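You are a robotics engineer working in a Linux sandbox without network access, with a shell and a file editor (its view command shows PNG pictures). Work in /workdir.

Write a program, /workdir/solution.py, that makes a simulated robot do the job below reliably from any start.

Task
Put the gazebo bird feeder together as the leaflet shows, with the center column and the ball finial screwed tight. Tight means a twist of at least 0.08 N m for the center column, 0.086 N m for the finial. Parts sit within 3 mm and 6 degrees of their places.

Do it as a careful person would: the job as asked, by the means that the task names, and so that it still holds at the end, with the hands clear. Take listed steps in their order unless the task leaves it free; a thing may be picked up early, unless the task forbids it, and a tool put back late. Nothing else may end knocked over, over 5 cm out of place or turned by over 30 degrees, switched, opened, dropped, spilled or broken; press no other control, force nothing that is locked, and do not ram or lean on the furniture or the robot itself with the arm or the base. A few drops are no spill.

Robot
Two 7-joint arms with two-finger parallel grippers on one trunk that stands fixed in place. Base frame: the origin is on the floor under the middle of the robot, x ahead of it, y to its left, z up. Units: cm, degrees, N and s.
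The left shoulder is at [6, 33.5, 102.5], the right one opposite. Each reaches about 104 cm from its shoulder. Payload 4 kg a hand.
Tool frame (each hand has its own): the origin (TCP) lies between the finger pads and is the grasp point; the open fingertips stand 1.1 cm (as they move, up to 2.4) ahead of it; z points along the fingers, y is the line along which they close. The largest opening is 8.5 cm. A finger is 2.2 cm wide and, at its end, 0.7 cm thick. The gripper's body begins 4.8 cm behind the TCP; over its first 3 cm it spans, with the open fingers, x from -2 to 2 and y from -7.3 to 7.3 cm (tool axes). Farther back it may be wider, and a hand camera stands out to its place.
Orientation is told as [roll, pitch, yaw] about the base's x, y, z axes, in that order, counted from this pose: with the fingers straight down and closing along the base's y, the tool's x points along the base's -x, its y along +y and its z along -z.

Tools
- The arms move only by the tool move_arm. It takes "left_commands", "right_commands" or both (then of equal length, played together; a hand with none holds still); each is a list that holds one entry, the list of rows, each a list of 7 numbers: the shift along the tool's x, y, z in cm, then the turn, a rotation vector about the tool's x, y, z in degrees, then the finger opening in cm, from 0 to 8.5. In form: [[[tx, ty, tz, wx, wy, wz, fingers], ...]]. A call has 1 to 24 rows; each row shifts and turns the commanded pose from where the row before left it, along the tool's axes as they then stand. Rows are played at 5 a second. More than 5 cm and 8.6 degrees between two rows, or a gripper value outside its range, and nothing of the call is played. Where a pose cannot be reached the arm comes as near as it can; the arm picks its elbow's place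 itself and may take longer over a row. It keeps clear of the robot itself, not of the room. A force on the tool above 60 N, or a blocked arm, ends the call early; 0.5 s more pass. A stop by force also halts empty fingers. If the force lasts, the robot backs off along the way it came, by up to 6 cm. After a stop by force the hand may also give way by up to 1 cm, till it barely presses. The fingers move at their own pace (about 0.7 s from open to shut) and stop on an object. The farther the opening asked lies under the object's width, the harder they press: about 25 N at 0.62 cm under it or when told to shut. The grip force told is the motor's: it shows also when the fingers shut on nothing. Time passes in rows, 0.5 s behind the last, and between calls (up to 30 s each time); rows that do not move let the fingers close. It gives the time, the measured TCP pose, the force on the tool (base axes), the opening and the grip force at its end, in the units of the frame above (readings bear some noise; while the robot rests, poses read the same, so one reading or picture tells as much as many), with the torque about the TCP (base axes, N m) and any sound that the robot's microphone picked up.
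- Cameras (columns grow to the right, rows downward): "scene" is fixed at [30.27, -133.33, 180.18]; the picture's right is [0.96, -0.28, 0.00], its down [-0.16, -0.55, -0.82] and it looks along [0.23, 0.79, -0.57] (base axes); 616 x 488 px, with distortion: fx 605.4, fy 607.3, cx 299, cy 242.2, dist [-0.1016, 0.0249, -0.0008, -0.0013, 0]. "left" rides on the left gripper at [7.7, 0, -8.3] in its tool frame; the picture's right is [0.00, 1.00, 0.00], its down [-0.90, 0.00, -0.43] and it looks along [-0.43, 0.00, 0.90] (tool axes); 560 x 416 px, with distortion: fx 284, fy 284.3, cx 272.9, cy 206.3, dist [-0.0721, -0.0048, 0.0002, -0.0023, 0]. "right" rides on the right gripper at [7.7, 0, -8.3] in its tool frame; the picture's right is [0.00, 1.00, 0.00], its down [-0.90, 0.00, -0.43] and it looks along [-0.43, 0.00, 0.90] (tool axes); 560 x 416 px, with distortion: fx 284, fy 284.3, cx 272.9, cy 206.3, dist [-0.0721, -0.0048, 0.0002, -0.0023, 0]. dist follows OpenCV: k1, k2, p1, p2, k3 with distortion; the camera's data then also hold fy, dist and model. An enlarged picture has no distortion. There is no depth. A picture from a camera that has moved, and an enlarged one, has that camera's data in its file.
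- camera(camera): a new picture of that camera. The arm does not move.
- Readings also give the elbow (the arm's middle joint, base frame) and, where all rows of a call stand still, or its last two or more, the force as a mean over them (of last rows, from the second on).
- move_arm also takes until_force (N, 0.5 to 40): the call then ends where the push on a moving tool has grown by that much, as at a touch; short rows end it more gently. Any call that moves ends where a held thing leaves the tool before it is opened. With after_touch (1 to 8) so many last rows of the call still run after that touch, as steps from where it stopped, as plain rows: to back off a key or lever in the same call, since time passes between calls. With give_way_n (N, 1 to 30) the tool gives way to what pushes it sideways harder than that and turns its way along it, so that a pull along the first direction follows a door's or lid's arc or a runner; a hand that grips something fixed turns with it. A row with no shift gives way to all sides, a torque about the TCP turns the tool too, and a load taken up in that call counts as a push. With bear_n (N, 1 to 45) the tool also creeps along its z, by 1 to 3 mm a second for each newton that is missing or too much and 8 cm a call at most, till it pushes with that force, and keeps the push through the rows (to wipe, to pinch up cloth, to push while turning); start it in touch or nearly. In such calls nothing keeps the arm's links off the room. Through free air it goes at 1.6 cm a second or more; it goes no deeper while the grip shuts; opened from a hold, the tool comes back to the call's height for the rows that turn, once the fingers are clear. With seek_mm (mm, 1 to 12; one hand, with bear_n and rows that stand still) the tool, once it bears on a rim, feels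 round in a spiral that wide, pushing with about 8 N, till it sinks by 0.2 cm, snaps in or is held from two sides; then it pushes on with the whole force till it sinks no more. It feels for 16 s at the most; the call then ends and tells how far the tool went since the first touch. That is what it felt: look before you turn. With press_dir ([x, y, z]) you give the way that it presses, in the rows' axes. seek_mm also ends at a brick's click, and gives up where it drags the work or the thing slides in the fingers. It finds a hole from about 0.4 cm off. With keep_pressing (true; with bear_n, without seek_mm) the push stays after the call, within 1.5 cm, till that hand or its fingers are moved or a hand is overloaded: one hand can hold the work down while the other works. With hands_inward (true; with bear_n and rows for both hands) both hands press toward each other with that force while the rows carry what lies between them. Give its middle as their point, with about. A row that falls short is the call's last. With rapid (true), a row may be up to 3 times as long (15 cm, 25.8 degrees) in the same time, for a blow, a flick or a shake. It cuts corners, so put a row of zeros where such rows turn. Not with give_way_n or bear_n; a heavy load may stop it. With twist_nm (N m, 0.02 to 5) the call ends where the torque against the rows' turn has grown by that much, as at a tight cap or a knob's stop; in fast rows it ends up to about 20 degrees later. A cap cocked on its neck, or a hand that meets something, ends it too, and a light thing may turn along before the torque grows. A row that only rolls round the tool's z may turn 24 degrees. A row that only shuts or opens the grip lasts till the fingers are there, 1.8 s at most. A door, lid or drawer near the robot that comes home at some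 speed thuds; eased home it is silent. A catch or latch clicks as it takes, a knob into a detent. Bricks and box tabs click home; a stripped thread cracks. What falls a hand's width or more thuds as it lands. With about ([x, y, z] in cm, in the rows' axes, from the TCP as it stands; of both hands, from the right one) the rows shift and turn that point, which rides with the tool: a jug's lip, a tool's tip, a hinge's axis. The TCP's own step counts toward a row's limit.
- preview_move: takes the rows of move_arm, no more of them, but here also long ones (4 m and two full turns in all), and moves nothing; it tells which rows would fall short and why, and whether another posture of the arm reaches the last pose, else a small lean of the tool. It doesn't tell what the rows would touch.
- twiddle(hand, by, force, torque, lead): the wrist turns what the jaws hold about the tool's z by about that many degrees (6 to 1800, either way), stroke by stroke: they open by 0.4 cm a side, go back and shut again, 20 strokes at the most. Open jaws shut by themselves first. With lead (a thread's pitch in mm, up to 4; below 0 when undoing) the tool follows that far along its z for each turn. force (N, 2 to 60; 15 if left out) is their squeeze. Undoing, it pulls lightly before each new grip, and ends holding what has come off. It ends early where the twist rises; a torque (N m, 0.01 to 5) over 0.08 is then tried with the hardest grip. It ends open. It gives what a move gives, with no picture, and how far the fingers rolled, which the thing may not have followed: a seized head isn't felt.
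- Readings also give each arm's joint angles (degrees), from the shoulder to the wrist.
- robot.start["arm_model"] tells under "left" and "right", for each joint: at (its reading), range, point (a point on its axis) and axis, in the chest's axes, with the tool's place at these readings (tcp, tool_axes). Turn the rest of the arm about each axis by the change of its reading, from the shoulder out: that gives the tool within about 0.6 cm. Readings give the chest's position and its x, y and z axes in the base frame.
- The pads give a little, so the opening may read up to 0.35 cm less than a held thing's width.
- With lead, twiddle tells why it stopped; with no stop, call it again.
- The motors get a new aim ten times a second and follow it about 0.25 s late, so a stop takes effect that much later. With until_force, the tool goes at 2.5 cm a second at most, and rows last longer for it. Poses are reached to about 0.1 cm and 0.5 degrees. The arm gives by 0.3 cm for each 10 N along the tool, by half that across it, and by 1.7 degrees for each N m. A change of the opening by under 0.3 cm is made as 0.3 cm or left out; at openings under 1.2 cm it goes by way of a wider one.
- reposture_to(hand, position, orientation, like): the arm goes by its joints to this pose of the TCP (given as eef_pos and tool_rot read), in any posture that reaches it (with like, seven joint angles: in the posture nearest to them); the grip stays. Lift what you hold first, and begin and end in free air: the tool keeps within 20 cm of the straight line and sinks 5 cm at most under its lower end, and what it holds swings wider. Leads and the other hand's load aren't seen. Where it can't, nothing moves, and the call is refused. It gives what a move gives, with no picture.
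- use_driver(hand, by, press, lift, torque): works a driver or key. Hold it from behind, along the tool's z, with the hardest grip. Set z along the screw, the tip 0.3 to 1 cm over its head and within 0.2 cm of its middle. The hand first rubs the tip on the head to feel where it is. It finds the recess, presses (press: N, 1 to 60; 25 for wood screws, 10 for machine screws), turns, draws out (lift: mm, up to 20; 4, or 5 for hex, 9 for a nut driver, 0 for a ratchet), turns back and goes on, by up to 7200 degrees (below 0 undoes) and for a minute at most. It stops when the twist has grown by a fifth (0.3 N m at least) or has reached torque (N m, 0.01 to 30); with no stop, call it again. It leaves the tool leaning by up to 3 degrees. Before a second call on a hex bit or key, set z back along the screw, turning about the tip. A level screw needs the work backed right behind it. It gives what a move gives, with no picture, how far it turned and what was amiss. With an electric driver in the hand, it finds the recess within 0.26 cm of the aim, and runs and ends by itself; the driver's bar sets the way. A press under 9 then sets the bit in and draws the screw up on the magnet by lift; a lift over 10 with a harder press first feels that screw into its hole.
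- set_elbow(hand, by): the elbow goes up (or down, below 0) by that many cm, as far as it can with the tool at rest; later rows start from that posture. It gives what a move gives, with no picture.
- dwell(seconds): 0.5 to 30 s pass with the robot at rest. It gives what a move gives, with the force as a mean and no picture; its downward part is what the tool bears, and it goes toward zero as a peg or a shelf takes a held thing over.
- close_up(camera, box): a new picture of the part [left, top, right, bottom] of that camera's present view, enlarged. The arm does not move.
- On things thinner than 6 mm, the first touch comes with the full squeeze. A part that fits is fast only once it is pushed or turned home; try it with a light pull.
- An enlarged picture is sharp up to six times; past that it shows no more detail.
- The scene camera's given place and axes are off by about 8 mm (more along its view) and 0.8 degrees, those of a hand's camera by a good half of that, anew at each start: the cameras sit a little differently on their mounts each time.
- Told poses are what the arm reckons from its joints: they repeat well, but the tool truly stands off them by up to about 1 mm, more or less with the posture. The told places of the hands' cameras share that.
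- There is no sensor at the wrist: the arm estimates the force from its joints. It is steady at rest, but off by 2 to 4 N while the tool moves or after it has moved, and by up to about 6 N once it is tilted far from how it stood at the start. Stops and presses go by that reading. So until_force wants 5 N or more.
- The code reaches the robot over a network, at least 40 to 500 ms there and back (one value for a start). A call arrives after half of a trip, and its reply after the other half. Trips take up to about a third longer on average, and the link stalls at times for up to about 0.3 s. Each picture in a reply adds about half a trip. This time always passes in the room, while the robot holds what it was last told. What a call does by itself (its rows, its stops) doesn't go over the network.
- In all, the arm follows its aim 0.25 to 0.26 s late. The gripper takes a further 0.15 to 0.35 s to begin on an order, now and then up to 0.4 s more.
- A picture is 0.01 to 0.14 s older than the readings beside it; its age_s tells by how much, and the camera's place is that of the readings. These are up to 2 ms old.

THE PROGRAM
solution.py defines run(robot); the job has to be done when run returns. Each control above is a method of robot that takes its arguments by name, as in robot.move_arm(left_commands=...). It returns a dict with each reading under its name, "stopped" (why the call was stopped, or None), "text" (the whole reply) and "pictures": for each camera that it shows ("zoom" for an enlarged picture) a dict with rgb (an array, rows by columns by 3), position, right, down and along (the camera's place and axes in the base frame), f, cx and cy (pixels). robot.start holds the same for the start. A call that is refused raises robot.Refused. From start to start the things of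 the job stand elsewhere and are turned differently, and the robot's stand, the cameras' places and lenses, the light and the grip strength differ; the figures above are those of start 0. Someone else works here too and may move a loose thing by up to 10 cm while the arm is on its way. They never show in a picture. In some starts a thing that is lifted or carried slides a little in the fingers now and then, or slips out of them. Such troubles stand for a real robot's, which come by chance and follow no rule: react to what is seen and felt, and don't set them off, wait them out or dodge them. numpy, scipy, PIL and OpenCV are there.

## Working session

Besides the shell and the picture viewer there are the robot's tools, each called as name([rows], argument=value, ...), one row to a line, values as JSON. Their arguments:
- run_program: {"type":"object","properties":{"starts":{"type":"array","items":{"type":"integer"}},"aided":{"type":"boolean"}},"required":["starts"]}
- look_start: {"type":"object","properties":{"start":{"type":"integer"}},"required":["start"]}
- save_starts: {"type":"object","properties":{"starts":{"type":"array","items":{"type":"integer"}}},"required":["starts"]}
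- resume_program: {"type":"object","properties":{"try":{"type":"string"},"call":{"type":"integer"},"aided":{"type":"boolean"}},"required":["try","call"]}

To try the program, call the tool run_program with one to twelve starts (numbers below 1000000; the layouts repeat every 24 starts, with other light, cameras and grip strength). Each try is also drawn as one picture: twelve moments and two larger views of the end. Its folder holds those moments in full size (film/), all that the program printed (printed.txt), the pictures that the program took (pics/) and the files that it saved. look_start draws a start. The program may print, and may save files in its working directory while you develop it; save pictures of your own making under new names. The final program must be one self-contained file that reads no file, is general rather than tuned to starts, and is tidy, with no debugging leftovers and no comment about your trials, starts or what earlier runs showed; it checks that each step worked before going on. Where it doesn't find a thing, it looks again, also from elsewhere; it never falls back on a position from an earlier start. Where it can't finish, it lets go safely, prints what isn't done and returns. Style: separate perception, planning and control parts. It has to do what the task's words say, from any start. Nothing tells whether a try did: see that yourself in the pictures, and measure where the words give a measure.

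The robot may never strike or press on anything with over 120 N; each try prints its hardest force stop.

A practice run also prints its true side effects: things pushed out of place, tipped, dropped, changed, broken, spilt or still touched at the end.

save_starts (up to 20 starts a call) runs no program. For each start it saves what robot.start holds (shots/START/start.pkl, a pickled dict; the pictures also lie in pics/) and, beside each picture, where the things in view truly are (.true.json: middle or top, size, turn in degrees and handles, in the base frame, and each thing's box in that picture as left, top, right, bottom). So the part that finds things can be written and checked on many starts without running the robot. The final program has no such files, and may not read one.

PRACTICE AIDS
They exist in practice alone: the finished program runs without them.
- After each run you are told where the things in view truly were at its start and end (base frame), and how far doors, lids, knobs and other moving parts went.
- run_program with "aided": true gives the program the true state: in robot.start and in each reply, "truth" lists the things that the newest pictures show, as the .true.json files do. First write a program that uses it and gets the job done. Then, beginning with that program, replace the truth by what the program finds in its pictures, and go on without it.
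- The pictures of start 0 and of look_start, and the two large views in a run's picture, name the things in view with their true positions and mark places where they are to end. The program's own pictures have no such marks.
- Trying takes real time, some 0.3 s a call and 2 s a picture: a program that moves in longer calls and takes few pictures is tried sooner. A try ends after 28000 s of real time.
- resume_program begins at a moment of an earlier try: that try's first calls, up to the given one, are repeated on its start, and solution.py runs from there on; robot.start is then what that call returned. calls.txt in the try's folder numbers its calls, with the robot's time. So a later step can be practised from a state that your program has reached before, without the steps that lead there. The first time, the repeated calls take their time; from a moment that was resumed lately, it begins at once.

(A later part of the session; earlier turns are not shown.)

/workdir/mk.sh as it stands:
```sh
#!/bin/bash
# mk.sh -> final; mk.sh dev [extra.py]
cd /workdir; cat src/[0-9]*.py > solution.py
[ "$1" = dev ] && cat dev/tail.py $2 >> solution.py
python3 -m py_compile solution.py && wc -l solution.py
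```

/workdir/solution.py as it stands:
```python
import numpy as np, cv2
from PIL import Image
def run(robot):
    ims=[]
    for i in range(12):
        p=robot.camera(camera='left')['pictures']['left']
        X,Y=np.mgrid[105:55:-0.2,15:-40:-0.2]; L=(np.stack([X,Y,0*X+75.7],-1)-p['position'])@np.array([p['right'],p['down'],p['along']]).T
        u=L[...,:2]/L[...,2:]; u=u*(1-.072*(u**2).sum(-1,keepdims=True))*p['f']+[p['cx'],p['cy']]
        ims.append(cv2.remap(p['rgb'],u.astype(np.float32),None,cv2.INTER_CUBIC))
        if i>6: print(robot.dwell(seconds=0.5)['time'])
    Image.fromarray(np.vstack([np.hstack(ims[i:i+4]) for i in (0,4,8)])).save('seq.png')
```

View /workdir/runs/044_start40/seq.png

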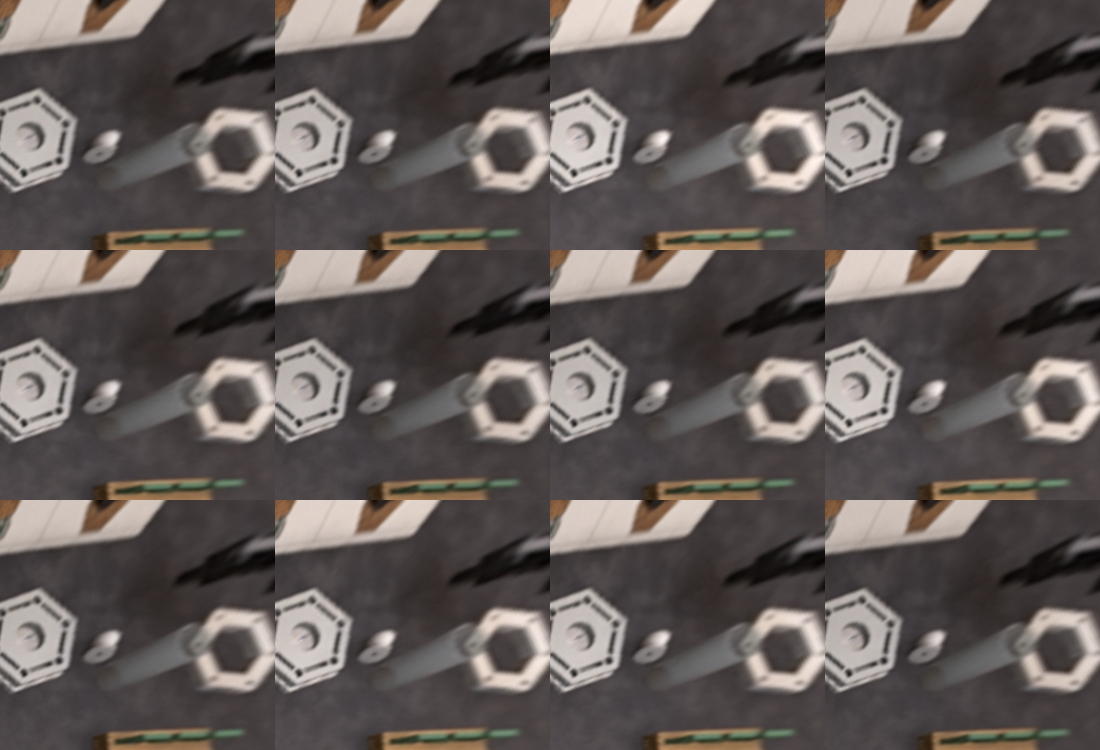

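```bash
cd /workdir; rm -rf /tmp/src_045; cp -r src /tmp/src_045; ./mk.sh dev; df -h /workdir | tail -1; free -m | head -2
```

```text
2184 solution.py
/dev/vda        252G  8.9G   73G  11% /
               total        used        free      shared  buff/cache   available
Mem:            3984         378        3556          13         307        3605
```

run_program(starts=[36,37,38,39,40,41,42,43], aided=true)

```text
start 36: the program ran to its end; ended at 1786 s after 899 calls; force stops 0; side effects: none; picture: runs/045_start36/film.png
truly, at the start (base frame, cm): feeder base middle [68.0, 4.2, 75.3], turned -96.0 degrees; gazebo post middle [52.1, 31.6, 80.0], turned -89.0 degrees; gazebo post middle [52.2, 27.2, 80.0], turned -89.0 degrees; gazebo post middle [52.3, 22.8, 80.0], turned -89.0 degrees; shingle roof middle [78.3, 39.2, 78.7], turned 102.0 degrees; gazebo post middle [56.3, 31.7, 80.0], turned -89.0 degrees; gazebo post middle [56.4, 27.3, 80.0], turned -89.0 degrees; gazebo post middle [56.5, 22.9, 80.0], turned -89.0 degrees; eave ring middle [78.4, -36.4, 74.7], turned -101.0 degrees; seed tube middle [85.0, -1.7, 78.8], turned 100.0 degrees; gazebo railing middle [54.6, -14.8, 77.3], turned -67.0 degrees; gazebo railing middle [57.0, -20.5, 77.3], turned -67.0 degrees; gazebo railing middle [59.5, -26.2, 77.3], turned -67.0 degrees; gazebo railing middle [58.6, -13.0, 77.3], turned -67.0 degrees; gazebo railing middle [61.1, -18.7, 77.3], turned -67.0 degrees; gazebo railing middle [63.5, -24.4, 77.3], turned -67.0 degrees
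truly, at the end (base frame, cm): feeder base middle [61.2, 2.1, 75.3], turned 64.0 degrees; gazebo post middle [57.2, 8.1, 80.6], turned -162.0 degrees; gazebo post middle [53.9, 1.6, 80.6], turned 138.0 degrees; gazebo post middle [57.9, -4.4, 80.6], turned -161.0 degrees; shingle roof middle [61.2, 2.1, 90.1], turned 4.0 degrees; gazebo post middle [64.4, 8.6, 80.6], turned -147.0 degrees; gazebo post middle [68.3, 2.5, 80.6], turned -177.0 degrees; gazebo post middle [65.1, -4.0, 80.6], turned -146.0 degrees; eave ring middle [61.2, 2.0, 85.5], turned -116.0 degrees; seed tube middle [61.1, 2.0, 80.0], turned 45.0 degrees; gazebo railing middle [66.4, 5.6, 77.9], turned -56.0 degrees; gazebo railing middle [55.5, 4.8, 77.9], turned -116.0 degrees; gazebo railing middle [60.7, 8.3, 77.9], turned -176.0 degrees; gazebo railing middle [56.0, -1.4, 77.9], turned -56.0 degrees; gazebo railing middle [61.6, -4.2, 77.9], turned -176.0 degrees; gazebo railing middle [66.8, -0.7, 77.9], turned -116.0 degrees
The bird feeder is put together.

start 37: the program ran to its end; ended at 1858 s after 904 calls; force stops 0; side effects: none; picture: runs/045_start37/film.png
truly, at the start (base frame, cm): feeder base middle [70.3, 3.8, 75.3], turned -173.0 degrees; gazebo post middle [56.0, 30.8, 80.0], turned -86.0 degrees; gazebo post middle [56.2, 26.4, 80.0], turned -86.0 degrees; gazebo post middle [56.5, 22.0, 80.0], turned -86.0 degrees; shingle roof middle [78.1, 28.3, 78.7], turned -84.0 degrees; gazebo post middle [60.2, 31.0, 80.0], turned -86.0 degrees; gazebo post middle [60.4, 26.6, 80.0], turned -86.0 degrees; gazebo post middle [60.7, 22.2, 80.0], turned -86.0 degrees; eave ring middle [96.3, -26.6, 74.7], turned 60.0 degrees; seed tube middle [78.9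, -15.5, 78.8], turned 141.0 degrees; gazebo railing middle [52.7, -15.7, 77.3], turned -81.0 degrees; gazebo railing middle [53.6, -21.9, 77.3], turned -81.0 degrees; gazebo railing middle [54.6, -28.0, 77.3], turned -81.0 degrees; gazebo railing middle [57.0, -15.1, 77.3], turned -81.0 degrees; gazebo railing middle [58.0, -21.2, 77.3], turned -81.0 degrees; gazebo railing middle [58.9, -27.3, 77.3], turned -81.0 degrees
truly, at the end (base frame, cm): feeder base middle [62.0, 0.7, 75.3], turned -43.0 degrees; gazebo post middle [63.6, 7.6, 80.6], turned 77.0 degrees; gazebo post middle [56.6, 5.5, 80.6], turned 107.0 degrees; gazebo post middle [55.0, -1.5, 80.6], turned 107.0 degrees; shingle roof middle [61.9, 0.7, 90.1], turned 77.0 degrees; gazebo post middle [67.3, -4.3, 80.6], turned 122.0 degrees; gazebo post middle [60.3, -6.4, 80.6], turned 77.0 degrees; gazebo post middle [68.8, 2.7, 80.6], turned 137.0 degrees; eave ring middle [62.0, 0.6, 85.5], turned -103.0 degrees; seed tube middle [61.9, 0.7, 80.0], turned 10.0 degrees; gazebo railing middle [68.1, -0.7, 77.9], turned -103.0 degrees; gazebo railing middle [63.9, -5.3, 77.9], turned -162.0 degrees; gazebo railing middle [60.0, 6.6, 77.9], turned 17.0 degrees; gazebo railing middle [55.8, 2.0, 77.9], turned 77.0 degrees; gazebo railing middle [66.2, 5.3, 77.9], turned 138.0 degrees; gazebo railing middle [57.7, -4.0, 77.9], turned 137.0 degrees
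The bird feeder is put together.

start 38: the program ran to its end; ended at 1796 s after 959 calls; force stops 0; side effects: none; picture: runs/045_start38/film.png
truly, at the start (base frame, cm): feeder base middle [71.5, 4.0, 75.3], turned -90.0 degrees; gazebo post middle [53.6, 29.4, 80.0], turned -98.0 degrees; gazebo post middle [52.9, 25.0, 80.0], turned -98.0 degrees; gazebo post middle [52.3, 20.6, 80.0], turned -98.0 degrees; shingle roof middle [78.2, 35.7, 78.7], turned -105.0 degrees; gazebo post middle [57.7, 28.7, 80.0], turned -98.0 degrees; gazebo post middle [57.1, 24.4, 80.0], turned -98.0 degrees; gazebo post middle [56.5, 20.0, 80.0], turned -98.0 degrees; eave ring middle [78.4, -20.7, 74.7], turned 133.0 degrees; seed tube middle [86.1, 4.8, 78.8], turned -162.0 degrees; gazebo railing middle [52.9, -12.3, 77.3], turned -83.0 degrees; gazebo railing middle [53.7, -18.4, 77.3], turned -83.0 degrees; gazebo railing middle [54.4, -24.6, 77.3], turned -83.0 degrees; gazebo railing middle [57.3, -11.7, 77.3], turned -83.0 degrees; gazebo railing middle [58.0, -17.9, 77.3], turned -83.0 degrees; gazebo railing middle [58.8, -24.1, 77.3], turned -83.0 degrees
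truly, at the end (base frame, cm): feeder base middle [62.5, 3.0, 75.3], turned -1.0 degrees; gazebo post middle [66.3, 9.1, 80.6], turned -167.0 degrees; gazebo post middle [69.7, 2.8, 80.6], turned 170.0 degrees; gazebo post middle [58.8, -3.3, 80.6], turned 179.0 degrees; shingle roof middle [62.5, 2.9, 90.1], turned -121.0 degrees; gazebo post middle [59.1, 9.3, 80.6], turned -167.0 degrees; gazebo post middle [55.4, 3.1, 80.6], turned 178.0 degrees; gazebo post middle [66.0, -3.4, 80.6], turned -151.0 degrees; eave ring middle [62.6, 2.9, 85.5], turned -1.0 degrees; seed tube middle [62.5, 2.9, 80.0], turned 79.0 degrees; gazebo railing middle [57.1, -0.1, 77.9], turned -61.0 degrees; gazebo railing middle [57.2, 6.1, 77.9], turned -121.0 degrees; gazebo railing middle [62.5, -3.3, 77.9], turned 179.0 degrees; gazebo railing middle [67.9, -0.2, 77.9], turned -121.0 degrees; gazebo railing middle [62.6, 9.2, 77.9], turned 179.0 degrees; gazebo railing middle [68.0, 6.0, 77.9], turned 119.0 degrees
Looking again, as the finial is not where it was.
The bird feeder is put together.

start 39: the program ran to its end; ended at 2007 s after 974 calls; force stops 0; side effects: none; picture: runs/045_start39/film.png
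truly, at the start (base frame, cm): feeder base middle [73.8, 4.7, 75.3], turned 174.0 degrees; gazebo post middle [54.3, 30.4, 80.0], turned -87.0 degrees; gazebo post middle [54.6, 26.0, 80.0], turned -87.0 degrees; gazebo post middle [54.8, 21.6, 80.0], turned -87.0 degrees; shingle roof middle [76.3, 31.9, 78.7], turned 21.0 degrees; gazebo post middle [58.5, 30.6, 80.0], turned -87.0 degrees; gazebo post middle [58.8, 26.2, 80.0], turned -87.0 degrees; gazebo post middle [59.0, 21.9, 80.0], turned -87.0 degrees; eave ring middle [62.3, -37.4, 74.7], turned 9.0 degrees; seed tube middle [80.2, -11.4, 78.8], turned 21.0 degrees; gazebo railing middle [54.5, -9.6, 77.3], turned -99.0 degrees; gazebo railing middle [53.4, -15.8, 77.3], turned -99.0 degrees; gazebo railing middle [52.4, -21.9, 77.3], turned -99.0 degrees; gazebo railing middle [58.8, -10.4, 77.3], turned -99.0 degrees; gazebo railing middle [57.8, -16.5, 77.3], turned -99.0 degrees; gazebo railing middle [56.8, -22.6, 77.3], turned -99.0 degrees
truly, at the end (base frame, cm): feeder base middle [61.4, 3.8, 75.3], turned 161.0 degrees; gazebo post middle [60.0, 10.9, 80.6], turned 41.0 degrees; gazebo post middle [56.0, -0.9, 80.6], turned 101.0 degrees; gazebo post middle [66.8, 8.6, 80.6], turned 131.0 degrees; shingle roof middle [61.4, 3.9, 90.1], turned 162.0 degrees; gazebo post middle [68.2, 1.5, 80.6], turned 101.0 degrees; gazebo post middle [62.8, -3.2, 80.6], turned 101.0 degrees; gazebo post middle [54.6, 6.1, 80.6], turned 101.0 degrees; eave ring middle [61.5, 3.8, 85.5], turned -139.0 degrees; seed tube middle [61.5, 3.8, 80.0], turned -144.0 degrees; gazebo railing middle [65.6, -0.8, 77.9], turned -139.0 degrees; gazebo railing middle [57.3, 8.5, 77.9], turned -139.0 degrees; gazebo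 railing middle [59.5, -2.1, 77.9], turned -19.0 degrees; gazebo railing middle [67.6, 5.1, 77.9], turned 101.0 degrees; gazebo railing middle [55.3, 2.6, 77.9], turned 101.0 degrees; gazebo railing middle [63.4, 9.8, 77.9], turned -19.0 degrees
Looking again, as the right hand's fingers met something.
The bird feeder is put together.

start 40: the program ran to its end; ended at 2418 s after 1146 calls; force stops 0; side effects: none; picture: runs/045_start40/film.png
truly, at the start (base frame, cm): feeder base middle [77.1, 9.9, 75.3], turned -11.0 degrees; gazebo post middle [54.7, 33.1, 80.0], turned -90.0 degrees; gazebo post middle [54.7, 28.7, 80.0], turned -90.0 degrees; gazebo post middle [54.6, 24.3, 80.0], turned -90.0 degrees; shingle roof middle [73.4, 37.9, 78.7], turned 97.0 degrees; gazebo post middle [58.9, 33.1, 80.0], turned -90.0 degrees; gazebo post middle [58.9, 28.7, 80.0], turned -90.0 degrees; gazebo post middle [58.8, 24.3, 80.0], turned -90.0 degrees; eave ring middle [75.1, -31.7, 74.7], turned -97.0 degrees; seed tube middle [70.3, -8.6, 78.8], turned 168.0 degrees; gazebo railing middle [52.3, -8.8, 77.3], turned -88.0 degrees; gazebo railing middle [52.5, -15.0, 77.3], turned -88.0 degrees; gazebo railing middle [52.7, -21.2, 77.3], turned -88.0 degrees; gazebo railing middle [56.7, -8.7, 77.3], turned -88.0 degrees; gazebo railing middle [56.9, -14.9, 77.3], turned -88.0 degrees; gazebo railing middle [57.1, -21.1, 77.3], turned -88.0 degrees
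truly, at the end (base frame, cm): feeder base middle [63.1, 6.2, 75.3], turned 7.0 degrees; gazebo post middle [70.2, 7.0, 80.6], turned 65.0 degrees; gazebo post middle [60.3, -0.4, 80.6], turned 66.0 degrees; gazebo post middle [58.8, 12.0, 80.6], turned 52.0 degrees; shingle roof middle [63.2, 6.2, 90.1], turned -113.0 degrees; gazebo post middle [67.4, 0.4, 80.6], turned 46.0 degrees; gazebo post middle [66.0, 12.8, 80.6], turned 22.0 degrees; gazebo post middle [56.0, 5.3, 80.6], turned 82.0 degrees; eave ring middle [63.1, 6.2, 85.5], turned 67.0 degrees; seed tube middle [63.1, 6.3, 80.0], turned -12.0 degrees; gazebo railing middle [63.9, 0.0, 77.9], turned -173.0 degrees; gazebo railing middle [68.0, 10.0, 77.9], turned 128.0 degrees; gazebo railing middle [58.2, 2.4, 77.9], turned -53.0 degrees; gazebo railing middle [62.3, 12.4, 77.9], turned -173.0 degrees; gazebo railing middle [68.9, 3.8, 77.9], turned 67.0 degrees; gazebo railing middle [57.3, 8.6, 77.9], turned 67.0 degrees
Looking again, as the right hand has no clear way.
Looking again, as the railing slipped out of the fingers.
Looking again, as the eave ring slipped out of the fingers.
The bird feeder is put together.

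start 41: the program ran to its end; ended at 1273 s after 485 calls; force stops 0; side effects: none; picture: runs/045_start41/film.png
truly, at the start (base frame, cm): feeder base middle [73.2, 9.3, 75.3], turned 91.0 degrees; gazebo post middle [53.8, 26.1, 80.0], turned -77.0 degrees; gazebo post middle [54.7, 21.8, 80.0], turned -77.0 degrees; gazebo post middle [55.7, 17.5, 80.0], turned -77.0 degrees; shingle roof middle [88.6, 37.2, 78.7], turned -78.0 degrees; gazebo post middle [57.9, 27.0, 80.0], turned -77.0 degrees; gazebo post middle [58.8, 22.7, 80.0], turned -77.0 degrees; gazebo post middle [59.8, 18.4, 80.0], turned -77.0 degrees; eave ring middle [76.7, -25.7, 74.7], turned -80.0 degrees; seed tube middle [66.1, -8.9, 78.8], turned -38.0 degrees; gazebo railing middle [53.8, -7.3, 77.3], turned -88.0 degrees; gazebo railing middle [54.0, -13.5, 77.3], turned -88.0 degrees; gazebo railing middle [54.2, -19.7, 77.3], turned -88.0 degrees; gazebo railing middle [58.2, -7.1, 77.3], turned -88.0 degrees; gazebo railing middle [58.4, -13.3, 77.3], turned -88.0 degrees; gazebo railing middle [58.6, -19.5, 77.3], turned -88.0 degrees
truly, at the end (base frame, cm): feeder base middle [68.5, 4.3, 75.3], turned -82.0 degrees; gazebo post middle [53.8, 26.1, 80.0], turned -77.0 degrees; gazebo post middle [54.7, 21.8, 80.0], turned -77.0 degrees; gazebo post middle [55.7, 17.5, 80.0], turned -77.0 degrees; shingle roof middle [88.6, 37.2, 78.7], turned -78.0 degrees; gazebo post middle [57.9, 27.0, 80.0], turned -77.0 degrees; gazebo post middle [58.8, 22.7, 80.0], turned -77.0 degrees; gazebo post middle [59.8, 18.4, 80.0], turned -77.0 degrees; eave ring middle [76.7, -25.7, 74.7], turned -80.0 degrees; seed tube middle [88.3, -4.6, 76.8], turned -4.0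 degrees; gazebo railing middle [53.8, -7.3, 77.3], turned -88.0 degrees; gazebo railing middle [54.0, -13.5, 77.3], turned -88.0 degrees; gazebo railing middle [54.2, -19.7, 77.3], turned -88.0 degrees; gazebo railing middle [58.2, -7.1, 77.3], turned -88.0 degrees; gazebo railing middle [58.4, -13.3, 77.3], turned -88.0 degrees; gazebo railing middle [58.6, -19.5, 77.3], turned -88.0 degrees
Looking again, as the seed tube slipped out of the fingers.
Looking again, as no hand can bring the seed tube to its seat.
Looking again, as no hand can bring the seed tube to its seat.
Looking again, as no hand can bring the seed tube to its seat.
Looking again, as no hand can bring the seed tube to its seat.
Looking again, as no hand can bring the seed tube to its seat.
                    ~~~~~~~~~~~~~~~^^
  File "solution.py", line 2008, in plan_fetch
    raise Mishap(f"no hand can bring the {self.step.kind.name} to its seat")
          ~~~~~~^^^^^^^^^^^^^^^^^^^^^^^^^^^^^^^^^^^^^^^^^^^^^^^^^^^^^^^^^^^^
  File "solution.py", line 2149, in mi
    if DEV[k]>6: raise RuntimeError('dev abort')
                 ^^^^^^^^^^^^^^^^^^^^^^^^^^^^^^^
RuntimeError: dev abort

start 42: the program ran to its end; ended at 2199 s after 994 calls; force stops 0; side effects: none; picture: runs/045_start42/film.png
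truly, at the start (base frame, cm): feeder base middle [74.4, 14.5, 75.3], turned -74.0 degrees; gazebo post middle [54.0, 40.5, 80.0], turned -89.0 degrees; gazebo post middle [54.1, 36.1, 80.0], turned -89.0 degrees; gazebo post middle [54.2, 31.7, 80.0], turned -89.0 degrees; shingle roof middle [74.8, 47.4, 78.7], turned 105.0 degrees; gazebo post middle [58.2, 40.5, 80.0], turned -89.0 degrees; gazebo post middle [58.3, 36.1, 80.0], turned -89.0 degrees; gazebo post middle [58.4, 31.7, 80.0], turned -89.0 degrees; eave ring middle [82.0, -28.8, 74.7], turned 175.0 degrees; seed tube middle [68.8, -4.4, 78.8], turned 167.0 degrees; gazebo railing middle [55.0, -2.3, 77.3], turned -90.0 degrees; gazebo railing middle [55.0, -8.5, 77.3], turned -90.0 degrees; gazebo railing middle [55.0, -14.7, 77.3], turned -90.0 degrees; gazebo railing middle [59.4, -2.3, 77.3], turned -90.0 degrees; gazebo railing middle [59.4, -8.5, 77.3], turned -90.0 degrees; gazebo railing middle [59.4, -14.7, 77.3], turned -90.0 degrees
truly, at the end (base frame, cm): feeder base middle [62.1, 12.9, 75.3], turned -8.0 degrees; gazebo post middle [64.8, 6.2, 80.6], turned 111.0 degrees; gazebo post middle [59.5, 19.6, 80.6], turned 144.0 degrees; gazebo post middle [69.3, 11.8, 80.6], turned 172.0 degrees; shingle roof middle [62.1, 12.9, 90.1], turned -9.0 degrees; gazebo post middle [55.0, 14.0, 80.6], turned 112.0 degrees; gazebo post middle [66.6, 18.5, 80.6], turned 142.0 degrees; gazebo post middle [57.7, 7.3, 80.6], turned 127.0 degrees; eave ring middle [62.2, 12.9, 85.5], turned 111.0 degrees; seed tube middle [62.1, 12.8, 80.0], turned 38.0 degrees; gazebo railing middle [67.9, 15.2, 77.9], turned 112.0 degrees; gazebo railing middle [61.2, 6.7, 77.9], turned 172.0 degrees; gazebo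 railing middle [67.0, 9.0, 77.9], turned 52.0 degrees; gazebo railing middle [56.3, 10.5, 77.9], turned 112.0 degrees; gazebo railing middle [57.2, 16.7, 77.9], turned 52.0 degrees; gazebo railing middle [63.0, 19.1, 77.9], turned 172.0 degrees
Looking again, as the finial slipped out of the fingers.
Looking again, as the fingers did not close on the base.
The bird feeder is put together.

start 43: the program ran to its end; ended at 1965 s after 897 calls; force stops 0; side effects: none; picture: runs/045_start43/film.png
truly, at the start (base frame, cm): feeder base middle [77.2, -2.7, 75.3], turned -166.0 degrees; gazebo post middle [54.9, 22.3, 80.0], turned -95.0 degrees; gazebo post middle [54.5, 17.9, 80.0], turned -95.0 degrees; gazebo post middle [54.1, 13.5, 80.0], turned -95.0 degrees; shingle roof middle [78.0, 36.1, 78.7], turned 24.0 degrees; gazebo post middle [59.0, 21.9, 80.0], turned -95.0 degrees; gazebo post middle [58.7, 17.5, 80.0], turned -95.0 degrees; gazebo post middle [58.3, 13.2, 80.0], turned -95.0 degrees; eave ring middle [75.4, -35.7, 74.7], turned 60.0 degrees; seed tube middle [74.6, -19.3, 78.8], turned 79.0 degrees; gazebo railing middle [53.7, -22.5, 77.3], turned -87.0 degrees; gazebo railing middle [54.1, -28.7, 77.3], turned -87.0 degrees; gazebo railing middle [54.4, -34.9, 77.3], turned -87.0 degrees; gazebo railing middle [58.1, -22.3, 77.3], turned -87.0 degrees; gazebo railing middle [58.5, -28.5, 77.3], turned -87.0 degrees; gazebo railing middle [58.8, -34.7, 77.3], turned -87.0 degrees
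truly, at the end (base frame, cm): feeder base middle [62.2, -3.7, 75.3], turned -5.0 degrees; gazebo post middle [58.0, -9.6, 80.6], turned 160.0 degrees; gazebo post middle [66.3, 2.1, 80.6], turned 145.0 degrees; gazebo post middle [55.0, -3.1, 80.6], turned 175.0 degrees; shingle roof middle [62.2, -3.8, 90.1], turned -65.0 degrees; gazebo post middle [65.2, -10.3, 80.6], turned -170.0 degrees; gazebo post middle [59.1, 2.7, 80.6], turned -170.0 degrees; gazebo post middle [69.3, -4.4, 80.6], turned 174.0 degrees; eave ring middle [62.2, -3.8, 85.5], turned -5.0 degrees; seed tube middle [62.2, -3.7, 80.0], turned 12.0 degrees; gazebo railing middle [56.5, -6.4, 77.9], turned -65.0 degrees; gazebo railing middle [57.1, -0.1, 77.9], turned -125.0 degrees; gazebo railing middle [61.7, -10.0, 77.9], turned 175.0 degrees; gazebo railing middle [67.8, -1.0, 77.9], turned -65.0 degrees; gazebo railing middle [62.7, 2.5, 77.9], turned 175.0 degrees; gazebo railing middle [67.3, -7.3, 77.9], turned 55.0 degrees
The bird feeder is put together.
```

```bash
cd /workdir && wc -l src/*.py && ls runs | tail -20
```

```text
  250 src/00_head.py
  181 src/10_kit.py
  427 src/20_perception.py
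  574 src/30_planning.py
  230 src/40_control.py
  425 src/50_job.py
 2087 total
040_start16
040_start17
040_start18
040_start19
041_start13
041_start18
042_start18
043_start36
043_start37
043_start40
043_start43
044_start40
045_start36
045_start37
045_start38
045_start39
045_start40
045_start41
045_start42
045_start43
```

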